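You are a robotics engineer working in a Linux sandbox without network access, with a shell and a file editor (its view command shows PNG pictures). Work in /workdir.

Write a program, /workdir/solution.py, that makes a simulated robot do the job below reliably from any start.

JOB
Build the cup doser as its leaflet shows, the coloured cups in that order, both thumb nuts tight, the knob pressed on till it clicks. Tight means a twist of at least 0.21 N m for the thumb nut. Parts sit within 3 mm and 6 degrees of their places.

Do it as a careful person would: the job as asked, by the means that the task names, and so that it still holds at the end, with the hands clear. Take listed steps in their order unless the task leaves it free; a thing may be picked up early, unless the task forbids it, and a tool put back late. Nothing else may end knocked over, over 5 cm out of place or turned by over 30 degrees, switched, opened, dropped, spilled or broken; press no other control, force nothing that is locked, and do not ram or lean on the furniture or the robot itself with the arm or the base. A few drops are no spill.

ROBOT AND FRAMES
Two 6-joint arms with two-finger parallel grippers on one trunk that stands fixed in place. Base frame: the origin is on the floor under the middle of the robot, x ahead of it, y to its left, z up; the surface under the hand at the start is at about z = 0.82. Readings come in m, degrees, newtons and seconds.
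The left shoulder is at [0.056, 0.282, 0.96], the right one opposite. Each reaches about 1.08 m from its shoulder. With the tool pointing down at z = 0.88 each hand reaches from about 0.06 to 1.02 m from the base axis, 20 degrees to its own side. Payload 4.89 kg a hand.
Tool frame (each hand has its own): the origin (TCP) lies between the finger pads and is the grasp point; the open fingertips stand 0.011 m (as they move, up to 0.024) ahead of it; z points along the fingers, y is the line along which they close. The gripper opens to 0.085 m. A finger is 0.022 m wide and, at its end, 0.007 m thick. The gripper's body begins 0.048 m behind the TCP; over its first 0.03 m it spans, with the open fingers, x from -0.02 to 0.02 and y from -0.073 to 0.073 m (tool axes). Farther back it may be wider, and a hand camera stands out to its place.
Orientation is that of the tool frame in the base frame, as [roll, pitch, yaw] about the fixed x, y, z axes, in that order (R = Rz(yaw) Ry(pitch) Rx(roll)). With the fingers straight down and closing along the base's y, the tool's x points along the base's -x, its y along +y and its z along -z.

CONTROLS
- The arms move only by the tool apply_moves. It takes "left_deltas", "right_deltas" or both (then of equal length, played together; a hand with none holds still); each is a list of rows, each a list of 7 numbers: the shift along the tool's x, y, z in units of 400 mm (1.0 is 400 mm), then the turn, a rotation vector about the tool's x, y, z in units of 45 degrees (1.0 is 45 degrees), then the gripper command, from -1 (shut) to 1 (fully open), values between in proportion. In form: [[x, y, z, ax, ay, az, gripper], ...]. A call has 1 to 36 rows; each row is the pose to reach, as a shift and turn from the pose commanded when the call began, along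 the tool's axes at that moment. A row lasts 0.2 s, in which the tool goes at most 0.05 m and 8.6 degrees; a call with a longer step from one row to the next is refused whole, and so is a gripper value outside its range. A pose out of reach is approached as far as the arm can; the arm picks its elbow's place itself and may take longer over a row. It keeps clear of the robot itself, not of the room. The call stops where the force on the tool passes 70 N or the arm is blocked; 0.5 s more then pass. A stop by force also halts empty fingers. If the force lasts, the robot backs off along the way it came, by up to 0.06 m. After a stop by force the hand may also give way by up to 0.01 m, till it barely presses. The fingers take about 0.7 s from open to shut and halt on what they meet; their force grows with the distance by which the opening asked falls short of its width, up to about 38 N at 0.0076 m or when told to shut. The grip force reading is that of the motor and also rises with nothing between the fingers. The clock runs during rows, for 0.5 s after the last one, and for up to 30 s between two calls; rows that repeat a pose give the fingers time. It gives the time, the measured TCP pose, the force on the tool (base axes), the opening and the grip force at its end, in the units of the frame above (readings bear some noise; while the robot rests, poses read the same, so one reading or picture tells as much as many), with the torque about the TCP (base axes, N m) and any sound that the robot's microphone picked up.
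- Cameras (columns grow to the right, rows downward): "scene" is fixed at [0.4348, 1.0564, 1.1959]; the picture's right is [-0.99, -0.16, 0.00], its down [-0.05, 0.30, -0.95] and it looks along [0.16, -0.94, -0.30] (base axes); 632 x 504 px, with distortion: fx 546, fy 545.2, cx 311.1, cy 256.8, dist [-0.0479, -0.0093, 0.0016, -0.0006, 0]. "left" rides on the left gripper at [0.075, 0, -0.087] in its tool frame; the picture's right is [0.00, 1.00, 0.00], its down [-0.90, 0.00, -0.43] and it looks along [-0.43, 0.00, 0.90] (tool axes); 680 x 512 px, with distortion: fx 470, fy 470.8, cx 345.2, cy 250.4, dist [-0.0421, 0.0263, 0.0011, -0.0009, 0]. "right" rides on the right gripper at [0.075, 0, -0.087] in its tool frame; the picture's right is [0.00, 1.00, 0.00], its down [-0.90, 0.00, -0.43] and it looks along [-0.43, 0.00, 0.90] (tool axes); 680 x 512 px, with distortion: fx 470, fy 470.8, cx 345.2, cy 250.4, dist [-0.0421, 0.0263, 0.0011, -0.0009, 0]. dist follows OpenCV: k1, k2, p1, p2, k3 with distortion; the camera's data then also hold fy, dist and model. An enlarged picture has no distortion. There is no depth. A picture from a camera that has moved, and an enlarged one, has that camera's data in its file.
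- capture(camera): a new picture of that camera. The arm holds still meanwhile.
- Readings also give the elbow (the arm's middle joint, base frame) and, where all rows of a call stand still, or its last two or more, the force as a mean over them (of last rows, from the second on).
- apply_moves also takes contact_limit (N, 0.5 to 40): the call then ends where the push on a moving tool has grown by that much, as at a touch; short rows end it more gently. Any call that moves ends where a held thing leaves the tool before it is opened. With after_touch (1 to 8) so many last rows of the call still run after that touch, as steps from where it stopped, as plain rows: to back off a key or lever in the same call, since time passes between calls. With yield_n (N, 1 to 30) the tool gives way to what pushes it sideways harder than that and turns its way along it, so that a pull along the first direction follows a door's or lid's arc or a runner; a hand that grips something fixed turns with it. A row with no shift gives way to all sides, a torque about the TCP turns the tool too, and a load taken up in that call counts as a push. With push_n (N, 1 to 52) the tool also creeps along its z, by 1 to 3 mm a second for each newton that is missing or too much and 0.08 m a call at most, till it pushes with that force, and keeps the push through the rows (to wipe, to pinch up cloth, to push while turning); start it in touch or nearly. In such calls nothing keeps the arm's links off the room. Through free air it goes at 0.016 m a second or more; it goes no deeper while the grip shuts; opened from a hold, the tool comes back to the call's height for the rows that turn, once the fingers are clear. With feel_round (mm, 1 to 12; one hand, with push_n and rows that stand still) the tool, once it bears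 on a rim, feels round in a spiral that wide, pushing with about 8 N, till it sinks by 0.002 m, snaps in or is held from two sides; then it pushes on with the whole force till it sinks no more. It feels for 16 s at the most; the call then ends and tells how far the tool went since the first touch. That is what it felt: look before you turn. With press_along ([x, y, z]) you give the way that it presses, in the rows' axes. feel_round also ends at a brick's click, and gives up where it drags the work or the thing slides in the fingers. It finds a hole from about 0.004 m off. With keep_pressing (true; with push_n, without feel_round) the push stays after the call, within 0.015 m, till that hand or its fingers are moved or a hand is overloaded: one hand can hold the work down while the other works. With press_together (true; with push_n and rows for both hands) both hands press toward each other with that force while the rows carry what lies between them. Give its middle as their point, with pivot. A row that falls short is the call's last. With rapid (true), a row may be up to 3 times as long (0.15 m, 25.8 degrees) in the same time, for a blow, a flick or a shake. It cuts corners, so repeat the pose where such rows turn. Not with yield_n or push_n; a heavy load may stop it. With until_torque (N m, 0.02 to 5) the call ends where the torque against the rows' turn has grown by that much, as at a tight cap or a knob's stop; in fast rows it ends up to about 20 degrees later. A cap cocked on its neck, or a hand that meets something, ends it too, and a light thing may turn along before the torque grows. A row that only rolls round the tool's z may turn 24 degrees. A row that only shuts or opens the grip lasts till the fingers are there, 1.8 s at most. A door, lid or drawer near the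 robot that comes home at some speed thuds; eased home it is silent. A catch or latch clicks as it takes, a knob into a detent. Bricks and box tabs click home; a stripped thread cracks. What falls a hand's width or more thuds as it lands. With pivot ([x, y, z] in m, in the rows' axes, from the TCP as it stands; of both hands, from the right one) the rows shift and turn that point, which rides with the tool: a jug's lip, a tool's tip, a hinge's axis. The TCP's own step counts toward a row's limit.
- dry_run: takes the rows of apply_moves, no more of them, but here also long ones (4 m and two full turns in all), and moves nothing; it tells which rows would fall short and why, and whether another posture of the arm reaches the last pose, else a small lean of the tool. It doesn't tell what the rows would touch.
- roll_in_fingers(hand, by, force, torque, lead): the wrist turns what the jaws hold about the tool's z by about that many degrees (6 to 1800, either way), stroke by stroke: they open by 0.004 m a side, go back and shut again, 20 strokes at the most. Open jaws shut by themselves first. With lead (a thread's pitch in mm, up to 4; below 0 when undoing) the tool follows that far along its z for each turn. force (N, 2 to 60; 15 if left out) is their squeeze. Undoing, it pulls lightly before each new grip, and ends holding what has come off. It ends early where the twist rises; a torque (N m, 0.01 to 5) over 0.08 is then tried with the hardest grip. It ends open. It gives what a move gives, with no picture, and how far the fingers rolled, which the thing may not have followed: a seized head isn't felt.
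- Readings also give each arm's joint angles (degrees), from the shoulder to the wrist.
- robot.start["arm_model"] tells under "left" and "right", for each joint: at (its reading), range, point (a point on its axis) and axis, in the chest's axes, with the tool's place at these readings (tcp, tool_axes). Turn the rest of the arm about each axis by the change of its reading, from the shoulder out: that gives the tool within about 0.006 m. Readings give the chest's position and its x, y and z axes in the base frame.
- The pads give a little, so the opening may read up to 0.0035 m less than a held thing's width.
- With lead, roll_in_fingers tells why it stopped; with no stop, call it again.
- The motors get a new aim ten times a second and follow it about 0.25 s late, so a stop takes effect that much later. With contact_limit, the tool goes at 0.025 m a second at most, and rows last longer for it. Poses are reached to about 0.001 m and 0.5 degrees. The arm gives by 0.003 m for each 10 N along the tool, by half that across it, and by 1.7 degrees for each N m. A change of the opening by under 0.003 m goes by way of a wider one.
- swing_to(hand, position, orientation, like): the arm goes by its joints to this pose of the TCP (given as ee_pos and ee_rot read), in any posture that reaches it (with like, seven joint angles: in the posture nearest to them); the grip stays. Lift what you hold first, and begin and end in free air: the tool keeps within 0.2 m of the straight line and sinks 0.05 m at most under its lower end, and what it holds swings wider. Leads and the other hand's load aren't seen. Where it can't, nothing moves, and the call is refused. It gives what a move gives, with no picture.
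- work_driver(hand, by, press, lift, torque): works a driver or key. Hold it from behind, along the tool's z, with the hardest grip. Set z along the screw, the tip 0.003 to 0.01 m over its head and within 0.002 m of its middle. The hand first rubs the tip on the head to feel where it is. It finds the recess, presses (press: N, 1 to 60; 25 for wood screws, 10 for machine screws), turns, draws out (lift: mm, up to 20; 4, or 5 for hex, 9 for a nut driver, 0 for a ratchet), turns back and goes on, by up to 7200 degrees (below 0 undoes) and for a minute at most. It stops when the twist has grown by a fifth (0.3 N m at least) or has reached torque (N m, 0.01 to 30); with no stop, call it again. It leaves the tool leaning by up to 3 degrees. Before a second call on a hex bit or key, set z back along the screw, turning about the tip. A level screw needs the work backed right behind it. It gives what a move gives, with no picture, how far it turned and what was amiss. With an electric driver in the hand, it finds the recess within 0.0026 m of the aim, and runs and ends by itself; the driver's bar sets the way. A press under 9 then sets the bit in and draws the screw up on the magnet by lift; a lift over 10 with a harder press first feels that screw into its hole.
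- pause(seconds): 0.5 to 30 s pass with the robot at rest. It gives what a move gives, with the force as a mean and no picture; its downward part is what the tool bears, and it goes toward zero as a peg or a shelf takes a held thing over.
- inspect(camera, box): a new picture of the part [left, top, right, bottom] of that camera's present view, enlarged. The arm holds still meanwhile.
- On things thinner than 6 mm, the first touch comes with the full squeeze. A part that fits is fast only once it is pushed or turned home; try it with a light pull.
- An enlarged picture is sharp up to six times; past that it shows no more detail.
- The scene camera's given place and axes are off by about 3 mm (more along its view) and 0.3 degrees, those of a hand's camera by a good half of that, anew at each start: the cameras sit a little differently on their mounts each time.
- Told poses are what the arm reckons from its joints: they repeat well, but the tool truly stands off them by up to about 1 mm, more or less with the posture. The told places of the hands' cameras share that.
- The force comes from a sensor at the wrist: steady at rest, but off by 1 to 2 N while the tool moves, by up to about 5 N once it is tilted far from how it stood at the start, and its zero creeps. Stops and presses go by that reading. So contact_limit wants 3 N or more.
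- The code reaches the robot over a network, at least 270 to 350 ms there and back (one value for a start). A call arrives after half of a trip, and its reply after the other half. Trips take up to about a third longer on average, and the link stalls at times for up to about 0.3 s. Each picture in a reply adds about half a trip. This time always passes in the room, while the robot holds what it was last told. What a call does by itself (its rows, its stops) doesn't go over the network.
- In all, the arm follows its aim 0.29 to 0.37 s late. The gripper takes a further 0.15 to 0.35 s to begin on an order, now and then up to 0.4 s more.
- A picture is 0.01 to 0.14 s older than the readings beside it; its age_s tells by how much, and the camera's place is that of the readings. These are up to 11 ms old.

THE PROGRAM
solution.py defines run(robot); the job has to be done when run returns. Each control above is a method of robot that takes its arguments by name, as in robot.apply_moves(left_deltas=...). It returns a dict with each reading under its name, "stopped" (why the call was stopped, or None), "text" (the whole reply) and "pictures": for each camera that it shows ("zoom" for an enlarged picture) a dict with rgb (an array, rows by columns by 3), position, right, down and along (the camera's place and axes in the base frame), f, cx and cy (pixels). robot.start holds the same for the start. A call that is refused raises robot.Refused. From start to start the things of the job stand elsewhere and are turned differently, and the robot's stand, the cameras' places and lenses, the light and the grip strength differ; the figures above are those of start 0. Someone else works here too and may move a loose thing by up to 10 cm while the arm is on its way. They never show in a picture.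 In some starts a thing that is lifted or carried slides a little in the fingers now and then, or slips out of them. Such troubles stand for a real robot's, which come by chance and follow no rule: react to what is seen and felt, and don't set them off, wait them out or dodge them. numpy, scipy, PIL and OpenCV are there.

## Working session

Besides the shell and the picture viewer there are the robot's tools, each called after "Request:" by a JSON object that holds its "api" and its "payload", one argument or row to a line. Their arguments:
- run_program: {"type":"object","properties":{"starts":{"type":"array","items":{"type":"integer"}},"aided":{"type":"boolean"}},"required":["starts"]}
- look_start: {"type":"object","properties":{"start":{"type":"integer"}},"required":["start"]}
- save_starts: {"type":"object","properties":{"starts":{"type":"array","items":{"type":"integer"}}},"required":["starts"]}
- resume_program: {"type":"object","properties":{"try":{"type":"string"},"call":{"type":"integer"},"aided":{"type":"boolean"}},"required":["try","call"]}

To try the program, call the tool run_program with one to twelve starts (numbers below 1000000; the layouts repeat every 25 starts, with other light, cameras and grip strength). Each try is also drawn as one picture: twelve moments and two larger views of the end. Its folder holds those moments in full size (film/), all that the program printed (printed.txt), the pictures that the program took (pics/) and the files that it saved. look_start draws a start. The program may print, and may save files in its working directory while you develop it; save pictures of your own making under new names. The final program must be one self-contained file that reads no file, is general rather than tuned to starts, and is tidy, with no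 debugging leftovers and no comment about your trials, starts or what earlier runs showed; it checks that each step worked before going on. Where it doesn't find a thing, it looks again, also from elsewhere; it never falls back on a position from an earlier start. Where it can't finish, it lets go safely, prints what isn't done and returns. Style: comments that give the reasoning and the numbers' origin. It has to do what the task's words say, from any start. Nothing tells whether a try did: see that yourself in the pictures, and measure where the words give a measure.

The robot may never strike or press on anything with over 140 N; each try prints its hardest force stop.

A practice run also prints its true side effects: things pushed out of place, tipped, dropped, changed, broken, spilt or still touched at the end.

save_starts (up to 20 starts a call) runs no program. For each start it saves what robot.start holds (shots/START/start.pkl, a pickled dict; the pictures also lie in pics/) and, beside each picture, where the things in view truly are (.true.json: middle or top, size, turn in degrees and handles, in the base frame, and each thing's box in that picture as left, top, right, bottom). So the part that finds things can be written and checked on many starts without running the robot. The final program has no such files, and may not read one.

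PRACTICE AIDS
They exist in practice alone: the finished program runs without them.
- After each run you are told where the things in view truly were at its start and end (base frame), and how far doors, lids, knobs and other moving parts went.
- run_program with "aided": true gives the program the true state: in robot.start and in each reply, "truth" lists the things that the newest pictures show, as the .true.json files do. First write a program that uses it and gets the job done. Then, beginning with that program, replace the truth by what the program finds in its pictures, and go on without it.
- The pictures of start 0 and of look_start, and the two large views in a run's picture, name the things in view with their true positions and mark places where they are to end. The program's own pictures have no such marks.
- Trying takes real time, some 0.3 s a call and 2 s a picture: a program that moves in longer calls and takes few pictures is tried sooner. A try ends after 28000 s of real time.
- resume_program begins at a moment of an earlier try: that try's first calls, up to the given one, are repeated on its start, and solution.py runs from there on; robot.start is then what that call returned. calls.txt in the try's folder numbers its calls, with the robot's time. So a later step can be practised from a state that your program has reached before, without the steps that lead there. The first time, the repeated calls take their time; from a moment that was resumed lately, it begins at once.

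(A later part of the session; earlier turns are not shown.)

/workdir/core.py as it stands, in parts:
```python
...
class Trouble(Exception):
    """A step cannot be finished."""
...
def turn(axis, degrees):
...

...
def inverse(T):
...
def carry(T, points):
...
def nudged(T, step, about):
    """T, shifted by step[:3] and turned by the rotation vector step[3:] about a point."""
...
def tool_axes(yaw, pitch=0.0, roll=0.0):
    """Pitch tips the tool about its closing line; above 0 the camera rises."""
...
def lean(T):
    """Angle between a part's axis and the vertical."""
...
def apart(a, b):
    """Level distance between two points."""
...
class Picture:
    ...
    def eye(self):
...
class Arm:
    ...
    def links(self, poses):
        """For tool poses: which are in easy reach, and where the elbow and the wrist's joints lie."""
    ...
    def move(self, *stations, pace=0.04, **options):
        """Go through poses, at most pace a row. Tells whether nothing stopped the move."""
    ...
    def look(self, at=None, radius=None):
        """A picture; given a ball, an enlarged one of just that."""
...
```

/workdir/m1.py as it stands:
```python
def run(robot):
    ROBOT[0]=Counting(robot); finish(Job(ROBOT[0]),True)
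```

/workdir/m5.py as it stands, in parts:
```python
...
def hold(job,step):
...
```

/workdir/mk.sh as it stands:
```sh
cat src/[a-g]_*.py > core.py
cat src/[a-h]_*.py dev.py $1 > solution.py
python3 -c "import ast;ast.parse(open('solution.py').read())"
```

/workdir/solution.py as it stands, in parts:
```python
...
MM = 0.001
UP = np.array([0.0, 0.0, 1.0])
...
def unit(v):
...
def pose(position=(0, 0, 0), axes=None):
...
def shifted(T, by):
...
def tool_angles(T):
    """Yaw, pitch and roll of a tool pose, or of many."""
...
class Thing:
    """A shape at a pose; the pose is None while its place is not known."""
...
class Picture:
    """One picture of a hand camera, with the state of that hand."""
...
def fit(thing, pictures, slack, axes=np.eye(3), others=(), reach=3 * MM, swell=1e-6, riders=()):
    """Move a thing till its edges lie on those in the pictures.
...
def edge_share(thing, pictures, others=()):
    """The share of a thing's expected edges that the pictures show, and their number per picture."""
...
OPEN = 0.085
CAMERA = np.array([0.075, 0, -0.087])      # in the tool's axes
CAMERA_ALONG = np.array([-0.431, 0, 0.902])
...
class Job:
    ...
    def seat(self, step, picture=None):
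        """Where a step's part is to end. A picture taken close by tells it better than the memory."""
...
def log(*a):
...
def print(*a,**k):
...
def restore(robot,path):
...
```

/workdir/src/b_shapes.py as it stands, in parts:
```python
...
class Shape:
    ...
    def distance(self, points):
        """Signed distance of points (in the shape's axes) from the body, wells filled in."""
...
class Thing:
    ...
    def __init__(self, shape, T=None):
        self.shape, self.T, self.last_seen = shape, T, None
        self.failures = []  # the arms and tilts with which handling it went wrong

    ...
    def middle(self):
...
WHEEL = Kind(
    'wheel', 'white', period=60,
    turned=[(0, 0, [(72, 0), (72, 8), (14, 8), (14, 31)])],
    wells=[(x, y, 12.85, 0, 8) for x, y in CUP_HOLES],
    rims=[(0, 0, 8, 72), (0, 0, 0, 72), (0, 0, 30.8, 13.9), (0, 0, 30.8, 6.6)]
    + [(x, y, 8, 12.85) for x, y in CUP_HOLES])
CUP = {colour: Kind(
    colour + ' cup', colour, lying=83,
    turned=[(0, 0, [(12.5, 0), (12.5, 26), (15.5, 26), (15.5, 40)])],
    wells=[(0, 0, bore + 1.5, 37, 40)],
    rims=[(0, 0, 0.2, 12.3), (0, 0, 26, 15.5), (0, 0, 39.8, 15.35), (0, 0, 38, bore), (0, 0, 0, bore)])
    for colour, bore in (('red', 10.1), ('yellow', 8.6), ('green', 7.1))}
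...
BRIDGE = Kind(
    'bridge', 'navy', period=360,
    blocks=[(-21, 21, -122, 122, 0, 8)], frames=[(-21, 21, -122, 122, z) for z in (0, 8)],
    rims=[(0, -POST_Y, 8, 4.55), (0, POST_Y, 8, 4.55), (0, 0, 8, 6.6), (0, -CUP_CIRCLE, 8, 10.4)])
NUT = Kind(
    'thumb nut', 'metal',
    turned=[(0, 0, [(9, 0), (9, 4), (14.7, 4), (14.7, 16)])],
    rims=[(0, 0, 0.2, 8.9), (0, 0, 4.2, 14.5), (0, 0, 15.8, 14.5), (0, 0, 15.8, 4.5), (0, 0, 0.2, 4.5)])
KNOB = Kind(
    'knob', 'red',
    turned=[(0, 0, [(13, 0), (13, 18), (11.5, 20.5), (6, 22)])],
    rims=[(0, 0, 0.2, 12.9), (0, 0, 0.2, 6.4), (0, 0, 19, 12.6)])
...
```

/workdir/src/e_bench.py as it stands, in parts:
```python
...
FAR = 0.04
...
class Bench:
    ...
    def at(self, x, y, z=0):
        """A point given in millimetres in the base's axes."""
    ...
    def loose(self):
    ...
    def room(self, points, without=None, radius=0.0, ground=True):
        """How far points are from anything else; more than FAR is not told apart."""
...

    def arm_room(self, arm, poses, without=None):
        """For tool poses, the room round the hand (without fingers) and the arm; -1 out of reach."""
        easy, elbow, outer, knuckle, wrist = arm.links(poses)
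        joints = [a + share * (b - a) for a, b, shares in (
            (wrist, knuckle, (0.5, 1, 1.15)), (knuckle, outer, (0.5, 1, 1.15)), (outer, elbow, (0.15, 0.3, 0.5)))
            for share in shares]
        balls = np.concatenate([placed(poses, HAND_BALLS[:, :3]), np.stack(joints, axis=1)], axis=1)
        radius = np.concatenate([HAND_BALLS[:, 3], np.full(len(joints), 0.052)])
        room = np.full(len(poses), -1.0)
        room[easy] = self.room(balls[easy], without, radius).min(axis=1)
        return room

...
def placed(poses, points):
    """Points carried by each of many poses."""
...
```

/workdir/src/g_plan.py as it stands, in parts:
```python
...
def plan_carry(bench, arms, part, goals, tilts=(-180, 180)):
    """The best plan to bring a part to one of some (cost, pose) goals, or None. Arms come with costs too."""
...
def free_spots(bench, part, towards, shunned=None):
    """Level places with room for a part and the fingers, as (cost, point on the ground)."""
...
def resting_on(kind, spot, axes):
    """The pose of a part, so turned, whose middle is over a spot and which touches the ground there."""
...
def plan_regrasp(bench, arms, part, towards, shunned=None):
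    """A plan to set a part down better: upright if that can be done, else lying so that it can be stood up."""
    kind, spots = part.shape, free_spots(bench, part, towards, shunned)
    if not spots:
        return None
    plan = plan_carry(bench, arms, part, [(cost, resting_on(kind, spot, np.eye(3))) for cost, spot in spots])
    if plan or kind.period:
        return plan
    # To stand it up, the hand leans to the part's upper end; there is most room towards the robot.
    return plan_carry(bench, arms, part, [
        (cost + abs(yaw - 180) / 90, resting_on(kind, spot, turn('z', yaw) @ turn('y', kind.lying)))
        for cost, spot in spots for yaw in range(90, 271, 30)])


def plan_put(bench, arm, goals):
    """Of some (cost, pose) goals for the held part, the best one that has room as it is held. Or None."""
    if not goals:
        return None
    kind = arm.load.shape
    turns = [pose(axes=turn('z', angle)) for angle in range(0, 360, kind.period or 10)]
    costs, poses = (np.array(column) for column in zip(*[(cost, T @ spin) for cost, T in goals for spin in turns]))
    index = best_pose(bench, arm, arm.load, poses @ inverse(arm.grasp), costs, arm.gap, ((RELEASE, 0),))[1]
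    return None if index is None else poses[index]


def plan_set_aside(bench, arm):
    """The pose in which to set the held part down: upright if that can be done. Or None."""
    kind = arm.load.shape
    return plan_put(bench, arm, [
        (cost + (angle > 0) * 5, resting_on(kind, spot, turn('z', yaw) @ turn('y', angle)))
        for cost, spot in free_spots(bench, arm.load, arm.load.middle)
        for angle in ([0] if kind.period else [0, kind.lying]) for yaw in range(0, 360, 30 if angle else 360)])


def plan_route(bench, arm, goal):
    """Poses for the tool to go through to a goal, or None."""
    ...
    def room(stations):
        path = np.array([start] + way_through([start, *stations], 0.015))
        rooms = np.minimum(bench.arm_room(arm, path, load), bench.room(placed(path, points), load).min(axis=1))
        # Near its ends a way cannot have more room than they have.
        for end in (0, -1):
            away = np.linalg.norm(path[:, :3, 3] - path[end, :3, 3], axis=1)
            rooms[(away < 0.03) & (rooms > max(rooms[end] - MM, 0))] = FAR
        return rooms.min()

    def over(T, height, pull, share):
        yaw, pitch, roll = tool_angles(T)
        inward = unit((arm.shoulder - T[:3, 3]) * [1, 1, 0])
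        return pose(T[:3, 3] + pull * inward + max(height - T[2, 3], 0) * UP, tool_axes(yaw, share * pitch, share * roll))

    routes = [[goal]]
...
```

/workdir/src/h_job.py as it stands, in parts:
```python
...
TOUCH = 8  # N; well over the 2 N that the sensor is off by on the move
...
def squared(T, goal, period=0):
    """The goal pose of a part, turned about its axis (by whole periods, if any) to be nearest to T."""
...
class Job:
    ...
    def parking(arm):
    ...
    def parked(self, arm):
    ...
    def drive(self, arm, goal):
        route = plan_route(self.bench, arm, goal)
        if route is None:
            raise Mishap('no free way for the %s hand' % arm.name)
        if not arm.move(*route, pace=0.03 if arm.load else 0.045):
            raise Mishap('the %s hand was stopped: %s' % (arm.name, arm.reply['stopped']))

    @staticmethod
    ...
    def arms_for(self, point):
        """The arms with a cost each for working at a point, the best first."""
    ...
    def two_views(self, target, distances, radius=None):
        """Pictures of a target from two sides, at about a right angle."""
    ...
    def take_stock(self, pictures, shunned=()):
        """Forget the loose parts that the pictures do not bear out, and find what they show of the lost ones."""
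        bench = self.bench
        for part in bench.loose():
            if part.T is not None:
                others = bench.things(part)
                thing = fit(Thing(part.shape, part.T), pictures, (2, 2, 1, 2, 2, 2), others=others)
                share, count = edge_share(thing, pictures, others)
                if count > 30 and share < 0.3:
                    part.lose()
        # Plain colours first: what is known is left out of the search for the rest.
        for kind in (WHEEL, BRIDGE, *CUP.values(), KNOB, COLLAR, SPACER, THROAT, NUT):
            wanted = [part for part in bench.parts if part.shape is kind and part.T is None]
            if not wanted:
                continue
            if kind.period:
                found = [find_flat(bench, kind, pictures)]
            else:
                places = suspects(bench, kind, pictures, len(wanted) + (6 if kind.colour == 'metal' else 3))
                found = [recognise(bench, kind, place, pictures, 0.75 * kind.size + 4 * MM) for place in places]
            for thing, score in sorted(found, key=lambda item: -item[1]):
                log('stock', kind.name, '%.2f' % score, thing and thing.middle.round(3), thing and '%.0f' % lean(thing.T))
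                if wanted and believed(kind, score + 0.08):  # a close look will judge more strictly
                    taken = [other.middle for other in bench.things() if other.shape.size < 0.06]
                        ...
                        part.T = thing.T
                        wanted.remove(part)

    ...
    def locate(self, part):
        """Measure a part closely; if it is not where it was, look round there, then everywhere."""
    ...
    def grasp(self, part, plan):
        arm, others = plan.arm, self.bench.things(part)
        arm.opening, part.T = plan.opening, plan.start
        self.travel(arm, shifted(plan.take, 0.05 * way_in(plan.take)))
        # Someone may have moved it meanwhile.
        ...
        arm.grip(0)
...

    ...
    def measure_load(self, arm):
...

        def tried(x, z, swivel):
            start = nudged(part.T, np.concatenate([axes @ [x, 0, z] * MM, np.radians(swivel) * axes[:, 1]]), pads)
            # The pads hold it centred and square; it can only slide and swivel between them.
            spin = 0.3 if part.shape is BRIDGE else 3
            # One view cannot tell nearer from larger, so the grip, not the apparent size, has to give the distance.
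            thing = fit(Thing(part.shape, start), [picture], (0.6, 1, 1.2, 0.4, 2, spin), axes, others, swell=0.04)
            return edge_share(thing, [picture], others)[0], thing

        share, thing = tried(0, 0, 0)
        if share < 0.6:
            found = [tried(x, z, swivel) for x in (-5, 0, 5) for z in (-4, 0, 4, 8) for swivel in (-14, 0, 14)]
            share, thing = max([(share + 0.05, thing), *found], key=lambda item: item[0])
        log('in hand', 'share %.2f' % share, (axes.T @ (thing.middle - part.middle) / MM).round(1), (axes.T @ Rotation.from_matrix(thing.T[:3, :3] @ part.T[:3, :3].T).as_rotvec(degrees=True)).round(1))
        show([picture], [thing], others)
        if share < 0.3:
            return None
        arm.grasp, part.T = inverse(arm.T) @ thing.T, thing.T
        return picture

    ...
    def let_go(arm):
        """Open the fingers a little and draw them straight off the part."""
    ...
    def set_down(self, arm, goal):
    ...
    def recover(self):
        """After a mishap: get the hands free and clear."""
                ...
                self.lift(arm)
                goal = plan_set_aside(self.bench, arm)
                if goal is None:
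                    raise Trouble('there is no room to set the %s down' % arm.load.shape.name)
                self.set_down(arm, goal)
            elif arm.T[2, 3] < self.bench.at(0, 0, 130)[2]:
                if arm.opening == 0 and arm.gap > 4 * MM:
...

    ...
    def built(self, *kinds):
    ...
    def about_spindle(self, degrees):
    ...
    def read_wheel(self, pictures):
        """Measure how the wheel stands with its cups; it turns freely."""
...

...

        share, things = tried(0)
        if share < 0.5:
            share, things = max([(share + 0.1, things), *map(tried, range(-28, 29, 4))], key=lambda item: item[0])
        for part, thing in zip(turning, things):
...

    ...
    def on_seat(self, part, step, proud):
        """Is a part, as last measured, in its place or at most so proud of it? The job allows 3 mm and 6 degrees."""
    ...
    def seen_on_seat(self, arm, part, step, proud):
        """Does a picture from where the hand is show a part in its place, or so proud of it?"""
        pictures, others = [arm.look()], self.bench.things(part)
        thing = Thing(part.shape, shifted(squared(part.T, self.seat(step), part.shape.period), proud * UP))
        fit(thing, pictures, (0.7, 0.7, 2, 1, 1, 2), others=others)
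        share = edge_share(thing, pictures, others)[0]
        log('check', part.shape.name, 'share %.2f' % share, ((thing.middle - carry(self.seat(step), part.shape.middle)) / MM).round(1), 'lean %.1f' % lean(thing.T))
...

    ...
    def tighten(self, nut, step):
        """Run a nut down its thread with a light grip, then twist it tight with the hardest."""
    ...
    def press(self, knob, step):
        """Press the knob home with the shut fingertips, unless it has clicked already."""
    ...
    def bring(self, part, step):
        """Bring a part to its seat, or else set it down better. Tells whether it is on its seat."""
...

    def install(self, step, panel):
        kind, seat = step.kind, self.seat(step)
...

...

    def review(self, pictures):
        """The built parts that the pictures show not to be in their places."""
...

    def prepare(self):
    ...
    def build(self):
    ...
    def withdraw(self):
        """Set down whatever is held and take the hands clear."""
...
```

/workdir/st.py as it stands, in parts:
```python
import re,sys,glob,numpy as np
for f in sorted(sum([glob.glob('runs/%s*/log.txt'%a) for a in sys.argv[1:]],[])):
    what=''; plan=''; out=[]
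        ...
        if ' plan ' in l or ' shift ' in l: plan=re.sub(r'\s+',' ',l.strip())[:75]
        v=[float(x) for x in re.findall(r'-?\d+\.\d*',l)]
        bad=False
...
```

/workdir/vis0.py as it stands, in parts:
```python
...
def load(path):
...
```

```bash
cd /workdir && ls runs/017_start54/pics | grep png | tr '\n' ' '; sed -n '215,232p' runs/017_start54/calls.txt | cut -c1-200; python3 mont.py v/m.png 2 0.9 runs/017_start54/o219.jpg runs/017_start54/o221.jpg runs/017_start54/o228.jpg runs/017_start54/o231.jpg
```

```text
000_left.png 000_right.png 000_scene.png 004_left.png 006_left.png 009_left.png 011_left.png 014_left.png 017_left.png 019_left.png 022_left.png 024_left.png 027_left.png 029_left.png 033_right.png 036_right.png 038_right.png 041_right.png 044_right.png 046_right.png 049_right.png 051_right.png 054_right.png 056_right.png 060_zoom.png 063_zoom.png 065_left.png 073_left.png 080_left.png 083_left.png 086_left.png 088_left.png 091_left.png 098_left.png 104_left.png 107_left.png 111_zoom.png 114_zoom.png 116_right.png 123_right.png 129_right.png 132_right.png 135_zoom.png 137_zoom.png 139_right.png 146_right.png 152_right.png 155_right.png 158_zoom.png 160_zoom.png 162_right.png 169_right.png 175_right.png 178_right.png 180_zoom.png 182_zoom.png 185_right.png 191_right.png 197_right.png 200_right.png 202_zoom.png 204_zoom.png 207_right.png 213_right.png 219_right.png 222_right.png 224_zoom.png 226_zoom.png 230_right.png 239_right.png 245_zoom.png 247_zoom.png 251_right.png 258_right.png 261_right.png 268_right.png 271_right.png 273_zoom.png 276_zoom.png 278_right.png 280_right.png 282_right.png 284_zoom.png 286_zoom.png 289_right.png 291_right.png 293_right.png 296_left.png 298_left.png 300_left.png 302_left.png 305_left.png 307_left.png 310_right.png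 312_right.png 314_right.png 316_right.png 318_right.png 320_right.png 324_left.png 326_left.png 328_left.png 330_left.png 332_left.png 334_left.png 337_right.png 339_right.png 341_right.png 344_right.png 346_right.png 348_right.png 351_left.png 353_left.png 355_left.png 357_left.png 359_left.png 361_left.png 365_right.png 367_right.png 369_right.png 371_right.png 373_right.png 375_right.png 378_left.png 380_left.png 382_left.png 385_left.png 387_left.png 389_left.png 392_right.png 394_right.png 396_right.png 398_right.png 400_right.png 402_right.png 406_left.png 408_left.png 410_left.png 412_left.png 414_left.png 416_left.png 419_right.png 421_right.png 423_right.png 425_right.png 427_right.png 429_right.png 215 528.7 s apply_moves
216 531.0 s apply_moves
217 538.1 s apply_moves
218 540.8 s apply_moves
219 541.1 s capture
220 546.5 s apply_moves
221 546.9 s capture
222 549.4 s apply_moves
223 551.2 s apply_moves
224 553.1 s apply_moves
225 555.0 s apply_moves
226 563.1 s apply_moves
227 564.8 s apply_moves
228 565.1 s capture
229 567.4 s apply_moves
230 569.9 s apply_moves
231 570.3 s capture
232 573.0 s apply_moves
```

View /workdir/v/m.png

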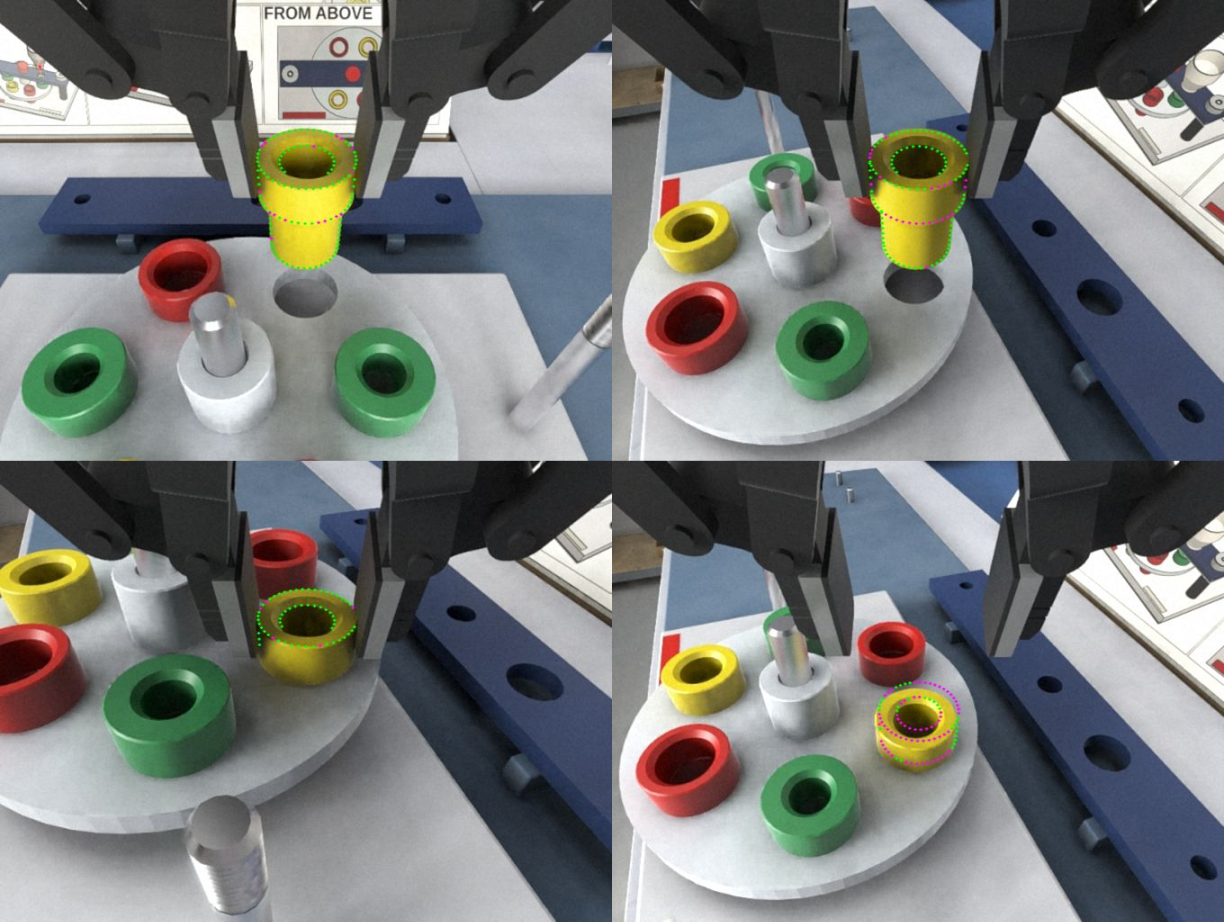

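```bash
cd /workdir && cat > off.py <<'EOF'
"""offline helpers: rebuild a Picture of a run at a call number"""
from solution import *
import glob, json, copy
def picfiles(run):
    calls=[int(l.split()[0]) for l in open(run+'/calls.txt') if l.split()[-1] in('capture','inspect')]
    files=sorted(f for f in glob.glob(run+'/pics/*.png') if not os.path.basename(f).startswith('000'))
    return dict(zip(calls,files))
def job_before(run,n):
    cs=[c for c in sorted(glob.glob(run+'/c*.pkl')) if int(os.path.basename(c)[1:-4])<=n]
    return restore(None,cs[-1])
def picture(run,n,job,gap=OPEN,name=None,aim=None):
    f=picfiles(run)[n]; shot=json.load(open(f[:-4]+'.json')); shot['rgb']=cv2.imread(f)[...,::-1].copy()
    name=name or ('left' if 'left' in os.path.basename(f) else 'right')
    arm=copy.copy([a for a in job.arms if a.name==name][0])
    cam=np.column_stack([shot['right'],shot['down'],shot['along']])
    intool=np.column_stack([[0,1,0],np.cross(CAMERA_ALONG,[0,1,0]),CAMERA_ALONG])
    R=Rotation.from_matrix(cam@intool.T).as_matrix()
    arm.T=pose(np.array(shot['position'])-R@CAMERA+arm.bias,R); arm.gap=gap
    return Picture(shot,arm,aim),arm
EOF
cat > t2.py <<'EOF'
from off import *
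import sys, collections
res=collections.defaultdict(list)
for run in sorted(sum([glob.glob('runs/%s*'%a) for a in sys.argv[1:]],[])):
    last=None
    for l in open(run+'/log.txt'):
        n=int(l[1:l.index(']')])
        if '] grip ' in l: gap=float(l.split()[3])*MM
        if 'in hand' in l: last=(n,[float(x) for x in re.findall(r'-?\d+\.\d*',l)])
        if '] down' in l: last=None
        if 'lowered' in l and last:
            n,v=last; last=None
            job=job_before(run,n); step=job.todo[0]
            p,arm=picture(run,n,job,gap); axes=arm.T[:3,:3]
            T=shifted(job.seat(step),(step.rise+0.022)*UP+axes@np.array(v[1:4])*MM)
            others=[o for o in job.bench.built]+[job.bench.base]
            a=fit(Thing(step.kind,T),[p],(1,1,1,1,2,3),axes,others,swell=0.04)
            b=fit(Thing(step.kind,a.T),[p],(5,1,5,0.4,2,3),axes,others,swell=0.001)
            los=unit(a.middle-p.eye); d=(b.middle-a.middle)@los/MM
            res[step.kind.name].append((d,edge_share(a,[p],others)[0],edge_share(b,[p],others)[0]))
            if abs(d)>1.5: print(run,n,step.kind.name,'%.1f'%d,np.round(res[step.kind.name][-1][1:],2),'pitch %.0f'%tool_angles(arm.T)[1])
for k,v in res.items():
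    v=np.array(v); print(k,len(v),'mean %.2f sd %.2f'%(v[:,0].mean(),v[:,0].std()),v[:,0].round(1))
EOF
python3 t2.py 016 017 2>&1 | tail -60
```

```text
runs/016_start30 138 green cup 3.8 [0.67 0.79] pitch -0
runs/016_start30 215 green cup 2.2 [0.7  0.71] pitch 0
runs/016_start30 260 spacer 3.2 [0.74 0.8 ] pitch 0
runs/016_start30 280 spacer 2.0 [0.8  0.84] pitch -0
runs/016_start30 374 thumb nut 2.6 [0.75 0.78] pitch 0
runs/016_start35 136 yellow cup 2.4 [0.77 0.81] pitch 0
runs/016_start35 156 red cup 3.0 [0.79 0.85] pitch 0
runs/016_start35 221 spacer 1.6 [0.84 0.85] pitch 1
runs/016_start35 241 spacer 3.4 [0.79 0.89] pitch 0
runs/016_start35 281 thumb nut 2.5 [0.88 0.91] pitch 0
runs/016_start35 345 thumb nut 2.9 [0.78 0.85] pitch -0
runs/017_start26 92 red cup 2.2 [0.62 0.71] pitch -20
runs/017_start26 133 yellow cup 1.9 [0.78 0.79] pitch -10
runs/017_start26 194 green cup 1.7 [0.65 0.7 ] pitch -20
runs/017_start26 214 yellow cup 2.7 [0.71 0.77] pitch -10
runs/017_start26 251 spacer 4.1 [0.74 0.86] pitch 0
runs/017_start26 311 thumb nut 2.5 [0.76 0.79] pitch 0
runs/017_start26 361 thumb nut 2.7 [0.77 0.82] pitch -10
runs/017_start28 57 collar 2.1 [0.79 0.83] pitch -20
runs/017_start28 135 green cup 1.6 [0.74 0.74] pitch 0
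runs/017_start28 155 yellow cup 1.7 [0.73 0.73] pitch 0
runs/017_start28 175 red cup 1.7 [0.73 0.73] pitch 0
runs/017_start28 238 spacer 4.6 [0.65 0.82] pitch 0
runs/017_start28 258 spacer 4.8 [0.66 0.81] pitch 0
Traceback (most recent call last):
  File "/workdir/t2.py", line 7, in <module>
    n=int(l[1:l.index(']')])
              ~~~~~~~^^^^^
ValueError: substring not found
```

```bash
cd /workdir && sed -i "s/^        n=int(l\[1/        if not l.startswith('['): continue\n        n=int(l[1/; s/if abs(d)>1.5/if d<-1.5/" t2.py && python3 t2.py 016 017 2>&1 | tail -60
```

```text
runs/017_start34 53 collar -1.8 [0.86 0.88] pitch 0
runs/017_start34 427 feed throat -2.5 [0.52 0.68] pitch -20
runs/017_start54 221 yellow cup -3.2 [0.65 0.76] pitch -18
collar 10 mean 0.67 sd 1.27 [ 0.3  0.4 -0.3  2.1 -1.8  1.5  0.8  0.9 -0.1  3. ]
wheel 10 mean -0.03 sd 0.47 [ 0.2 -0.8  0.3  0.3  0.4 -0.2  0.3 -1.  -0.1  0.3]
red cup 19 mean 1.17 sd 0.77 [-0.5  0.5  0.6  3.   2.2  0.9  1.3  1.7  1.   0.8  1.2  1.3  1.6  1.  -0.2  1.3  1.8  1.4  1.6]
green cup 19 mean 1.47 sd 0.76 [3.8 2.2 1.3 0.8 0.8 1.7 1.6 0.7 1.  0.6 1.7 2.4 1.5 2.2 0.4 1.2 1.3 1.4 1.4]
yellow cup 18 mean 1.13 sd 1.32 [ 1.   0.9  2.4  0.1  1.9  2.7  1.7  1.1  1.7  0.1  1.9  1.8  2.2  1.2  0.8 -3.2  2.1 -0.3]
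spacer 16 mean 2.42 sd 1.39 [ 3.2  2.   1.6  3.4  4.1  1.   4.6  4.8  2.6  2.5  3.3  2.2  0.4 -0.1  1.7  1.3]
bridge 8 mean 0.12 sd 0.54 [ 0.2 -1.1  0.4 -0.2  0.1  0.2  0.5  0.9]
thumb nut 15 mean 2.54 sd 1.34 [1.4 2.6 2.5 2.9 2.5 2.7 0.3 6.4 3.  2.3 2.8 3.8 1.  2.3 1.7]
knob 7 mean 0.57 sd 0.91 [ 1.2  0.3  1.5  1.3  0.6  0.5 -1.4]
feed throat 7 mean -0.06 sd 1.18 [ 0.8 -0.3 -0.2 -2.5  1.5 -0.4  0.7]
```

```bash
cd /workdir && rm -rf src_v2 && cp -r src src_v2 && grep -h '\] wheel' runs/017*/log.txt | awk '{print $NF}' | sort -n | awk '{a[NR]=$1} END{print a[1],a[2],a[3],a[int(NR*.1)],a[int(NR*.25)],a[int(NR/2)],a[NR],NR}'
python3 - <<'EOF'
import re
def sub(f,a,b):
    s=open(f).read(); assert s.count(a)==1,(f,a,s.count(a)); open(f,'w').write(s.replace(a,b))
# --- room: reach apart from room
sub('src/e_bench.py','''    def arm_room(self, arm, poses, without=None):
        """For tool poses, the room round the hand (without fingers) and the arm; -1 out of reach."""
        easy, elbow, outer, knuckle, wrist = arm.links(poses)
''','''    def arm_room(self, arm, poses, without=None, reached=False):
        """For tool poses, the room round the hand (without fingers) and the arm; -1 if not easily reached."""
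        easy, elbow, outer, knuckle, wrist = arm.links(poses)
        easy |= reached
''')
sub('src/g_plan.py','''        rooms = np.minimum(bench.arm_room(arm, path, load), bench.room(placed(path, points), load).min(axis=1))
        # Near its ends a way cannot have more room than they have.
        for end in (0, -1):
            away = np.linalg.norm(path[:, :3, 3] - path[end, :3, 3], axis=1)
            rooms[(away < 0.03) & (rooms > max(rooms[end] - MM, 0))] = FAR
        return rooms.min()
''','''        leaving, arriving = (np.linalg.norm(path[:, :3, 3] - T[:3, 3], axis=1) < 0.032 for T in (start, goal))
        rooms = np.minimum(bench.arm_room(arm, path, load, leaving), bench.room(placed(path, points), load).min(axis=1))
        # Near its ends a way cannot have more room than they have.
        rooms[(leaving & (rooms > rooms[0] - MM)) | (arriving & (rooms > max(rooms[-1] - MM, 0)))] = FAR
        return rooms.min()
''')
sub('src/g_plan.py','''        inward = unit((arm.shoulder - T[:3, 3]) * [1, 1, 0])
        return pose(T[:3, 3] + pull * inward + max(height - T[2, 3], 0) * UP, tool_axes(yaw, share * pitch, share * roll))
''','''        by = pull * unit((arm.shoulder - T[:3, 3]) * [1, 1, 0]) + max(height - T[2, 3], 0) * UP
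        return pose(T[:3, 3] + by, tool_axes(yaw, share * pitch, share * roll))
''')
sub('src/g_plan.py','''    """A plan to set a part down better: upright if that can be done, else lying so that it can be stood up."""
    kind, spots = part.shape, free_spots(bench, part, towards, shunned)
    if not spots:
        return None
    plan = plan_carry(bench, arms, part, [(cost, resting_on(kind, spot, np.eye(3))) for cost, spot in spots])
    if plan or kind.period:
        return plan
    # To stand it up, the hand leans to the part's upper end; there is most room towards the robot.
    return plan_carry(bench, arms, part, [
        (cost + abs(yaw - 180) / 90, resting_on(kind, spot, turn('z', yaw) @ turn('y', kind.lying)))
        for cost, spot in spots for yaw in range(90, 271, 30)])
''','''    """A plan to set a part down better: upright, else lying so that it can be stood up, else only with more room."""
    kind, spots = part.shape, free_spots(bench, part, towards, shunned)
    # To stand a lying part up, the hand leans to its upper end; there is most room towards the robot.
    ways = [[(0, np.eye(3))],
            [(abs(yaw - 180) / 90, turn('z', yaw) @ turn('y', kind.lying)) for yaw in range(90, 271, 30)],
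            [(0, turn('y', 180))]]
    for way in ways[:0 if not spots else 1 if kind.period else 3]:
        plan = plan_carry(bench, arms, part, [
            (cost + more, resting_on(kind, spot, axes)) for cost, spot in spots for more, axes in way])
        if plan:
            return plan
    return None
''')
sub('src/g_plan.py','''    """The pose in which to set the held part down: upright if that can be done. Or None."""
    kind = arm.load.shape
    return plan_put(bench, arm, [
''','''    """The pose in which to set the held part down: upright if that can be done, at worst as it was. Or None."""
    kind = arm.load.shape
    return plan_put(bench, arm, [(10, arm.load.taken_from)] + [
''')
sub('src/g_plan.py','''    if not goals:
        return None
    kind = arm.load.shape
    turns''','''    kind = arm.load.shape
    turns''')
sub('src/b_shapes.py','''        self.shape, self.T, self.last_seen = shape, T, None
''','''        self.shape, self.T = shape, T
        self.last_seen, self.taken_from = None, None  # its middle when it was lost, its pose when it was gripped
''')
# --- job
sub('src/h_job.py','''        route = plan_route(self.bench, arm, goal)
        if route is None:
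            raise''','''        route = plan_route(self.bench, arm, goal)
        if route is None and arm.T[2, 3] < self.bench.at(0, 0, 250)[2]:  # it may stand in a tight spot
            arm.move(shifted(arm.T, 0.04 * UP + 0.02 * unit(arm.shoulder - arm.T[:3, 3])), contact_limit=TOUCH)
            route = plan_route(self.bench, arm, goal)
        if route is None:
            raise''')
sub('src/h_job.py','''        arm.opening, part.T = plan.opening, plan.start
''','''        arm.opening, part.T, part.taken_from = plan.opening, plan.start, plan.start
''')
sub('src/h_job.py','''        def tried(x, z, swivel):
            start = nudged(part.T, np.concatenate([axes @ [x, 0, z] * MM, np.radians(swivel) * axes[:, 1]]), pads)
            # The pads hold it centred and square; it can only slide and swivel between them.
            spin = 0.3 if part.shape is BRIDGE else 3
            # One view cannot tell nearer from larger, so the grip, not the apparent size, has to give the distance.
            thing = fit(Thing(part.shape, start), [picture], (0.6, 1, 1.2, 0.4, 2, spin), axes, others, swell=0.04)
            return edge_share(thing, [picture], others)[0], thing

        share, thing = tried(0, 0, 0)
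        if share < 0.6:
            found = [tried(x, z, swivel) for x in (-5, 0, 5) for z in (-4, 0, 4, 8) for swivel in (-14, 0, 14)]
            share, thing = max([(share + 0.05, thing), *found], key=lambda item: item[0])
''','''        # The pads hold it centred and square; it can only slide and swivel between them.
        across, spin = unit(np.cross(axes[:, 1], pads - picture.eye)), 0.3 if part.shape is BRIDGE else 3

        def tried(slide, swivel, slack, swell):
            start = nudged(part.T, np.concatenate([slide * MM * across, np.radians(swivel) * axes[:, 1]]), pads)
            thing = fit(Thing(part.shape, start), [picture], (*slack, spin), axes, others, swell=swell)
            return edge_share(thing, [picture], others)[0], thing

        # The apparent size tells the distance to 2 mm only, so it is believed only if the part has slid.
        share, thing = tried(0, 0, (0.6, 1, 1.2, 0.4, 2), 0.04)
        if share < 0.6:
            found = [tried(slide, swivel, (2.5, 1, 2.5, 0.4, 4), 0.012)
                     for slide in range(-12, 13, 3) for swivel in (-24, -12, 0, 12, 24)]
            share, thing = max([(share + 0.08, thing), *found], key=lambda item: item[0])
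            log('slid?', '%.2f' % share)
''')
sub('src/h_job.py','''        share, things = tried(0)
        if share < 0.5:
            share, things = max([(share + 0.1, things),''','''        share, things = tried(0)
        if share < 0.7:  # its rim and hub fit at any angle and give a share of about a half
            share, things = max([(share + 0.05, things),''')
sub('src/h_job.py','''        pictures, others = [arm.look()], self.bench.things(part)
        thing = Thing(part.shape, shifted(''','''        pictures, others = [arm.look()], self.bench.things(part)
        if part.shape in CUP.values():  # it may have turned the wheel as it went in
            self.read_wheel(pictures)
        thing = Thing(part.shape, shifted(''')
s=open('src/h_job.py').read()
a=s.index('    def install(self'); b=s.index('    def review(self')
s=s[:a]+'''    def persist(self, attempt, failure, times=12):
        """Repeat an attempt till it tells of success; after a mishap, get the hands free first."""
        upset = False
        for _ in range(times):
            try:
                if upset:
                    self.recover()
                    upset = False
                if attempt():
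                    return
            except Mishap as mishap:
                print('Trying again:', mishap)
                upset = True
        raise Trouble(failure)

    def install(self, step, panel):
        kind, place = step.kind, self.seat(step)[:3, 3]
        part = min((part for part in self.bench.loose() if part.shape is kind),
                   key=lambda part: np.inf if part.T is None else apart(part.middle, place))

        def attempt():
            last = part.last_seen if part.T is None else part.middle
            if last is not None and kind in CUP.values() and apart(last, self.bench.at(0, 0)) < 0.1:
                self.read_wheel(self.view_doser())  # a cup has fallen on it or caught in it
            self.bench.perches = [(kind, shifted(self.seat(other), share * other.proud * UP)) for other in panel
                                  if other in self.todo for share in ((0, 0.5, 1) if kind is NUT else [0])]
            if part.T is None and last is not None and apart(last, place) < 0.02:
                part.T = self.seat(step)  # it may have fallen into place
            self.locate(part)
            if not (self.on_seat(part, step, step.proud) or self.bring(part, step)):
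                return False
            if kind is NUT:
                self.tighten(part, step)
            if kind is KNOB:
                self.press(part, step)
            return True

        self.persist(attempt, 'the %s could not be put in' % kind.name)
        if kind is not WHEEL:
            part.T = squared(part.T, self.seat(step), kind.period)
        self.bench.built.append(part)
        self.todo.remove(step)

    def view_doser(self):
        return self.two_views(self.bench.at(0, 0, 40), (0.27, 0.32))

    def true_wheel(self):
        """Turn the wheel back by one of its cups if it has moved. Gives pictures of the doser."""
        pictures, limits = [], itertools.chain((1, 1.5, 2), itertools.repeat(2.5))  # a degree moves a cup by 0.84 mm

        def attempt():
            pictures[:] = self.view_doser()
            self.read_wheel(pictures)
            askew = self.askew(WHEEL)
            if abs(askew) < next(limits):
                return True
            plans = [(plan_carry(self.bench, self.arms_for(cup.middle), cup, [(0, cup.T)], (-30, 20)), cup)
                     for cup in self.built(*CUP.values())]
            plan, cup = min(plans, key=lambda item: item[0].cost if item[0] else np.inf)
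            if plan:
                log('turn back', '%.1f' % askew, cup.shape.name, tool_angles(plan.take).round())
                cup.failures.append((plan.arm, plan.hold.tilt))
                self.grasp(cup, plan)
                plan.arm.load = None
                plan.arm.move(*(self.about_spindle(-share * askew) @ plan.arm.T for share in (0.25, 0.5, 0.75, 1)),
                              pace=0.003, contact_limit=TOUCH)
                self.let_go(plan.arm)
                for part in self.built(WHEEL, *CUP.values()):
                    part.T = self.about_spindle(-askew) @ part.T
            return False

        self.persist(attempt, 'the wheel stands askew', 6)
        return pictures

'''+s[b:]
open('src/h_job.py','w').write(s)
EOF
sh mk.sh m1.py; cat > t3.py <<'EOF'
from off import *
import time
job=restore(None,'runs/017_start28/c341.pkl'); b=job.bench; L=job.arms[0]
r=plan_route(b,L,job.parking(L)); print([T[:3,3].round(3) for T in r])
job=restore(None,'runs/017_start43/c148.pkl'); b=job.bench
for p in b.parts: print(p.shape.name,(carry(inverse(b.base.T),p.middle)/MM).round(),'%.0f'%lean(p.T),p in b.built)
step=job.todo[0]; seat=job.seat(step)
for part in b.loose():
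  if part.shape is step.kind:
    t=time.time(); plan=plan_regrasp(b,job.arms_for(part.middle),part,seat[:3,3])
    print(part.middle.round(3),plan and (plan.arm.name,plan.hold.tilt,plan.cost,tool_angles(plan.take).round(),tool_angles(plan.put).round(),plan.goal[:3,3].round(3),lean(plan.goal)),time.time()-t)
    if plan:
        old=part.T; part.T=plan.goal
        plan=plan_regrasp(b,job.arms_for(part.middle),part,seat[:3,3])
        print('  then',plan and (plan.arm.name,plan.hold.tilt,plan.cost,tool_angles(plan.take).round(),tool_angles(plan.put).round(),plan.goal[:3,3].round(3),lean(plan.goal))); part.T=old
EOF
python3 t3.py
```

```text
0.67 0.70 0.71 0.73 0.78 0.83 0.93 58
[array([0.38, 0.5 , 1.18])]
collar [-0.  0.  9.] 0 True
wheel [ 1. -1. 34.] 0 True
red cup [42. 23. 20.] 0 True
yellow cup [ 226. -380.   -6.] 180 False
green cup [ 1. 47. 20.] 0 True
red cup [  -8. -471.   -5.] 1 False
yellow cup [  90. -522.   -6.] 179 False
green cup [  50. -251.    5.] 0 False
spacer [182.  81.  -0.] 0 False
spacer [-16. 337.  10.] 0 False
bridge [126.   0.   1.] 1 False
thumb nut [ 135. -238.   -9.] 3 False
thumb nut [  21. -406.   -8.] 3 False
knob [193. 302. -15.] 3 False
feed throat [  68. -339.   17.] 0 False
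[ 0.945 -0.291  0.841] ('right', -180, np.float64(5.8185741380515035), array([-4., -0.,  0.]), array([ 0., -0.,  0.]), array([ 0.705, -0.113,  0.871]), np.float64(179.99999758516347)) 3.5903639793395996
  then ('right', -110, np.float64(8.038642682667215), array([-110.,   70.,    0.]), array([150., -27.,   0.]), array([ 0.722, -0.123,  0.843]), np.float64(83.0))
[ 0.81  -0.432  0.841] ('right', -110, np.float64(8.196065533499477), array([65., 70., -3.]), array([150., -27.,   0.]), array([ 0.722, -0.123,  0.843]), np.float64(83.0)) 2.04776930809021
  then ('right', 50, np.float64(6.285214992191566), array([-30., -33.,  -0.]), array([-30.,  50.,   0.]), array([ 0.705, -0.113,  0.831]), np.float64(2.2588727439225506e-06))
```

```bash
cd /workdir && python3 - <<'EOF'
def sub(f,a,b):
    s=open(f).read(); assert s.count(a)==1,(f,a,s.count(a)); open(f,'w').write(s.replace(a,b))
sub('src/g_plan.py','''    """The pose in which to set the held part down: upright if that can be done, at worst as it was. Or None."""
    kind = arm.load.shape
    return plan_put(bench, arm, [(10, arm.load.taken_from)] + [
        (cost + (angle > 0) * 5, resting_on(kind, spot, turn('z', yaw) @ turn('y', angle)))
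        for cost, spot in free_spots(bench, arm.load, arm.load.middle)
        for angle in ([0] if kind.period else [0, kind.lying]) for yaw in range(0, 360, 30 if angle else 360)])
''','''    """The pose in which to set the held part down: upright if that can be done, at worst as it was."""
    kind = arm.load.shape
    goals = [(cost + (angle > 0) * 5, resting_on(kind, spot, turn('z', yaw) @ turn('y', angle)))
             for cost, spot in free_spots(bench, arm.load, arm.load.middle)
             for angle in ([0] if kind.period else [0, kind.lying]) for yaw in range(0, 360, 30 if angle else 360)]
    goal = plan_put(bench, arm, goals) if goals else None
    return arm.load.taken_from if goal is None else goal
''')
sub('src/h_job.py','''                goal = plan_set_aside(self.bench, arm)
                if goal is None:
                    raise Trouble('there is no room to set the %s down' % arm.load.shape.name)
                self.set_down(arm, goal)
''','''                self.set_down(arm, plan_set_aside(self.bench, arm))
''')
sub('src/h_job.py','''        bench = self.bench
        for part in bench.loose():
            if part.T is not None:
''','''        bench = self.bench
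        if not pictures:
            return
        for part in bench.loose():
            if part.T is not None:
''')
sub('src/h_job.py','''        self.recover()
        for arm in self.arms:
            arm.opening = OPEN
            if not self.parked(arm):
                self.drive(arm, self.parking(arm))
''','''
        def attempt():
            self.recover()
            for arm in self.arms:
                arm.opening = OPEN
                if not self.parked(arm):
                    self.drive(arm, self.parking(arm))
            return True

        if self.bench:
            self.persist(attempt, 'the hands could not be taken clear', 3)
''')
open('src/i_run.py','w').write('''

def run(robot):
    job = Job(robot)
    try:
        job.prepare()
        job.build()
        print('The doser is built.')
    except Trouble as trouble:
        print('Stopped, because %s.' % trouble)
        print('Not done:', ', '.join(step.kind.name for step in job.todo) or 'the last check')
    try:
        job.withdraw()
    except Trouble as trouble:
        print('Stopped, because %s.' % trouble)
''')
open('mkfinal.py','w').write('''import glob,re,ast
s=''.join(open(f).read() for f in sorted(glob.glob('src/[a-i]_*.py')))
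s=re.sub(r'(?m)^ *(log|show|checkpoint)\\(.*\\n','',s)
ast.parse(s); open('solution.py','w').write(s)
print(len(s.splitlines()),'lines; long:',[(i+1,len(l)) for i,l in enumerate(s.splitlines()) if len(l)>120])
''')
EOF
python3 mkfinal.py; sh mk.sh m1.py; free -m; nproc
```

```text
1880 lines; long: []
               total        used        free      shared  buff/cache   available
Mem:            3987         361        3601          13         251        3625
Swap:              0           0           0
2
```

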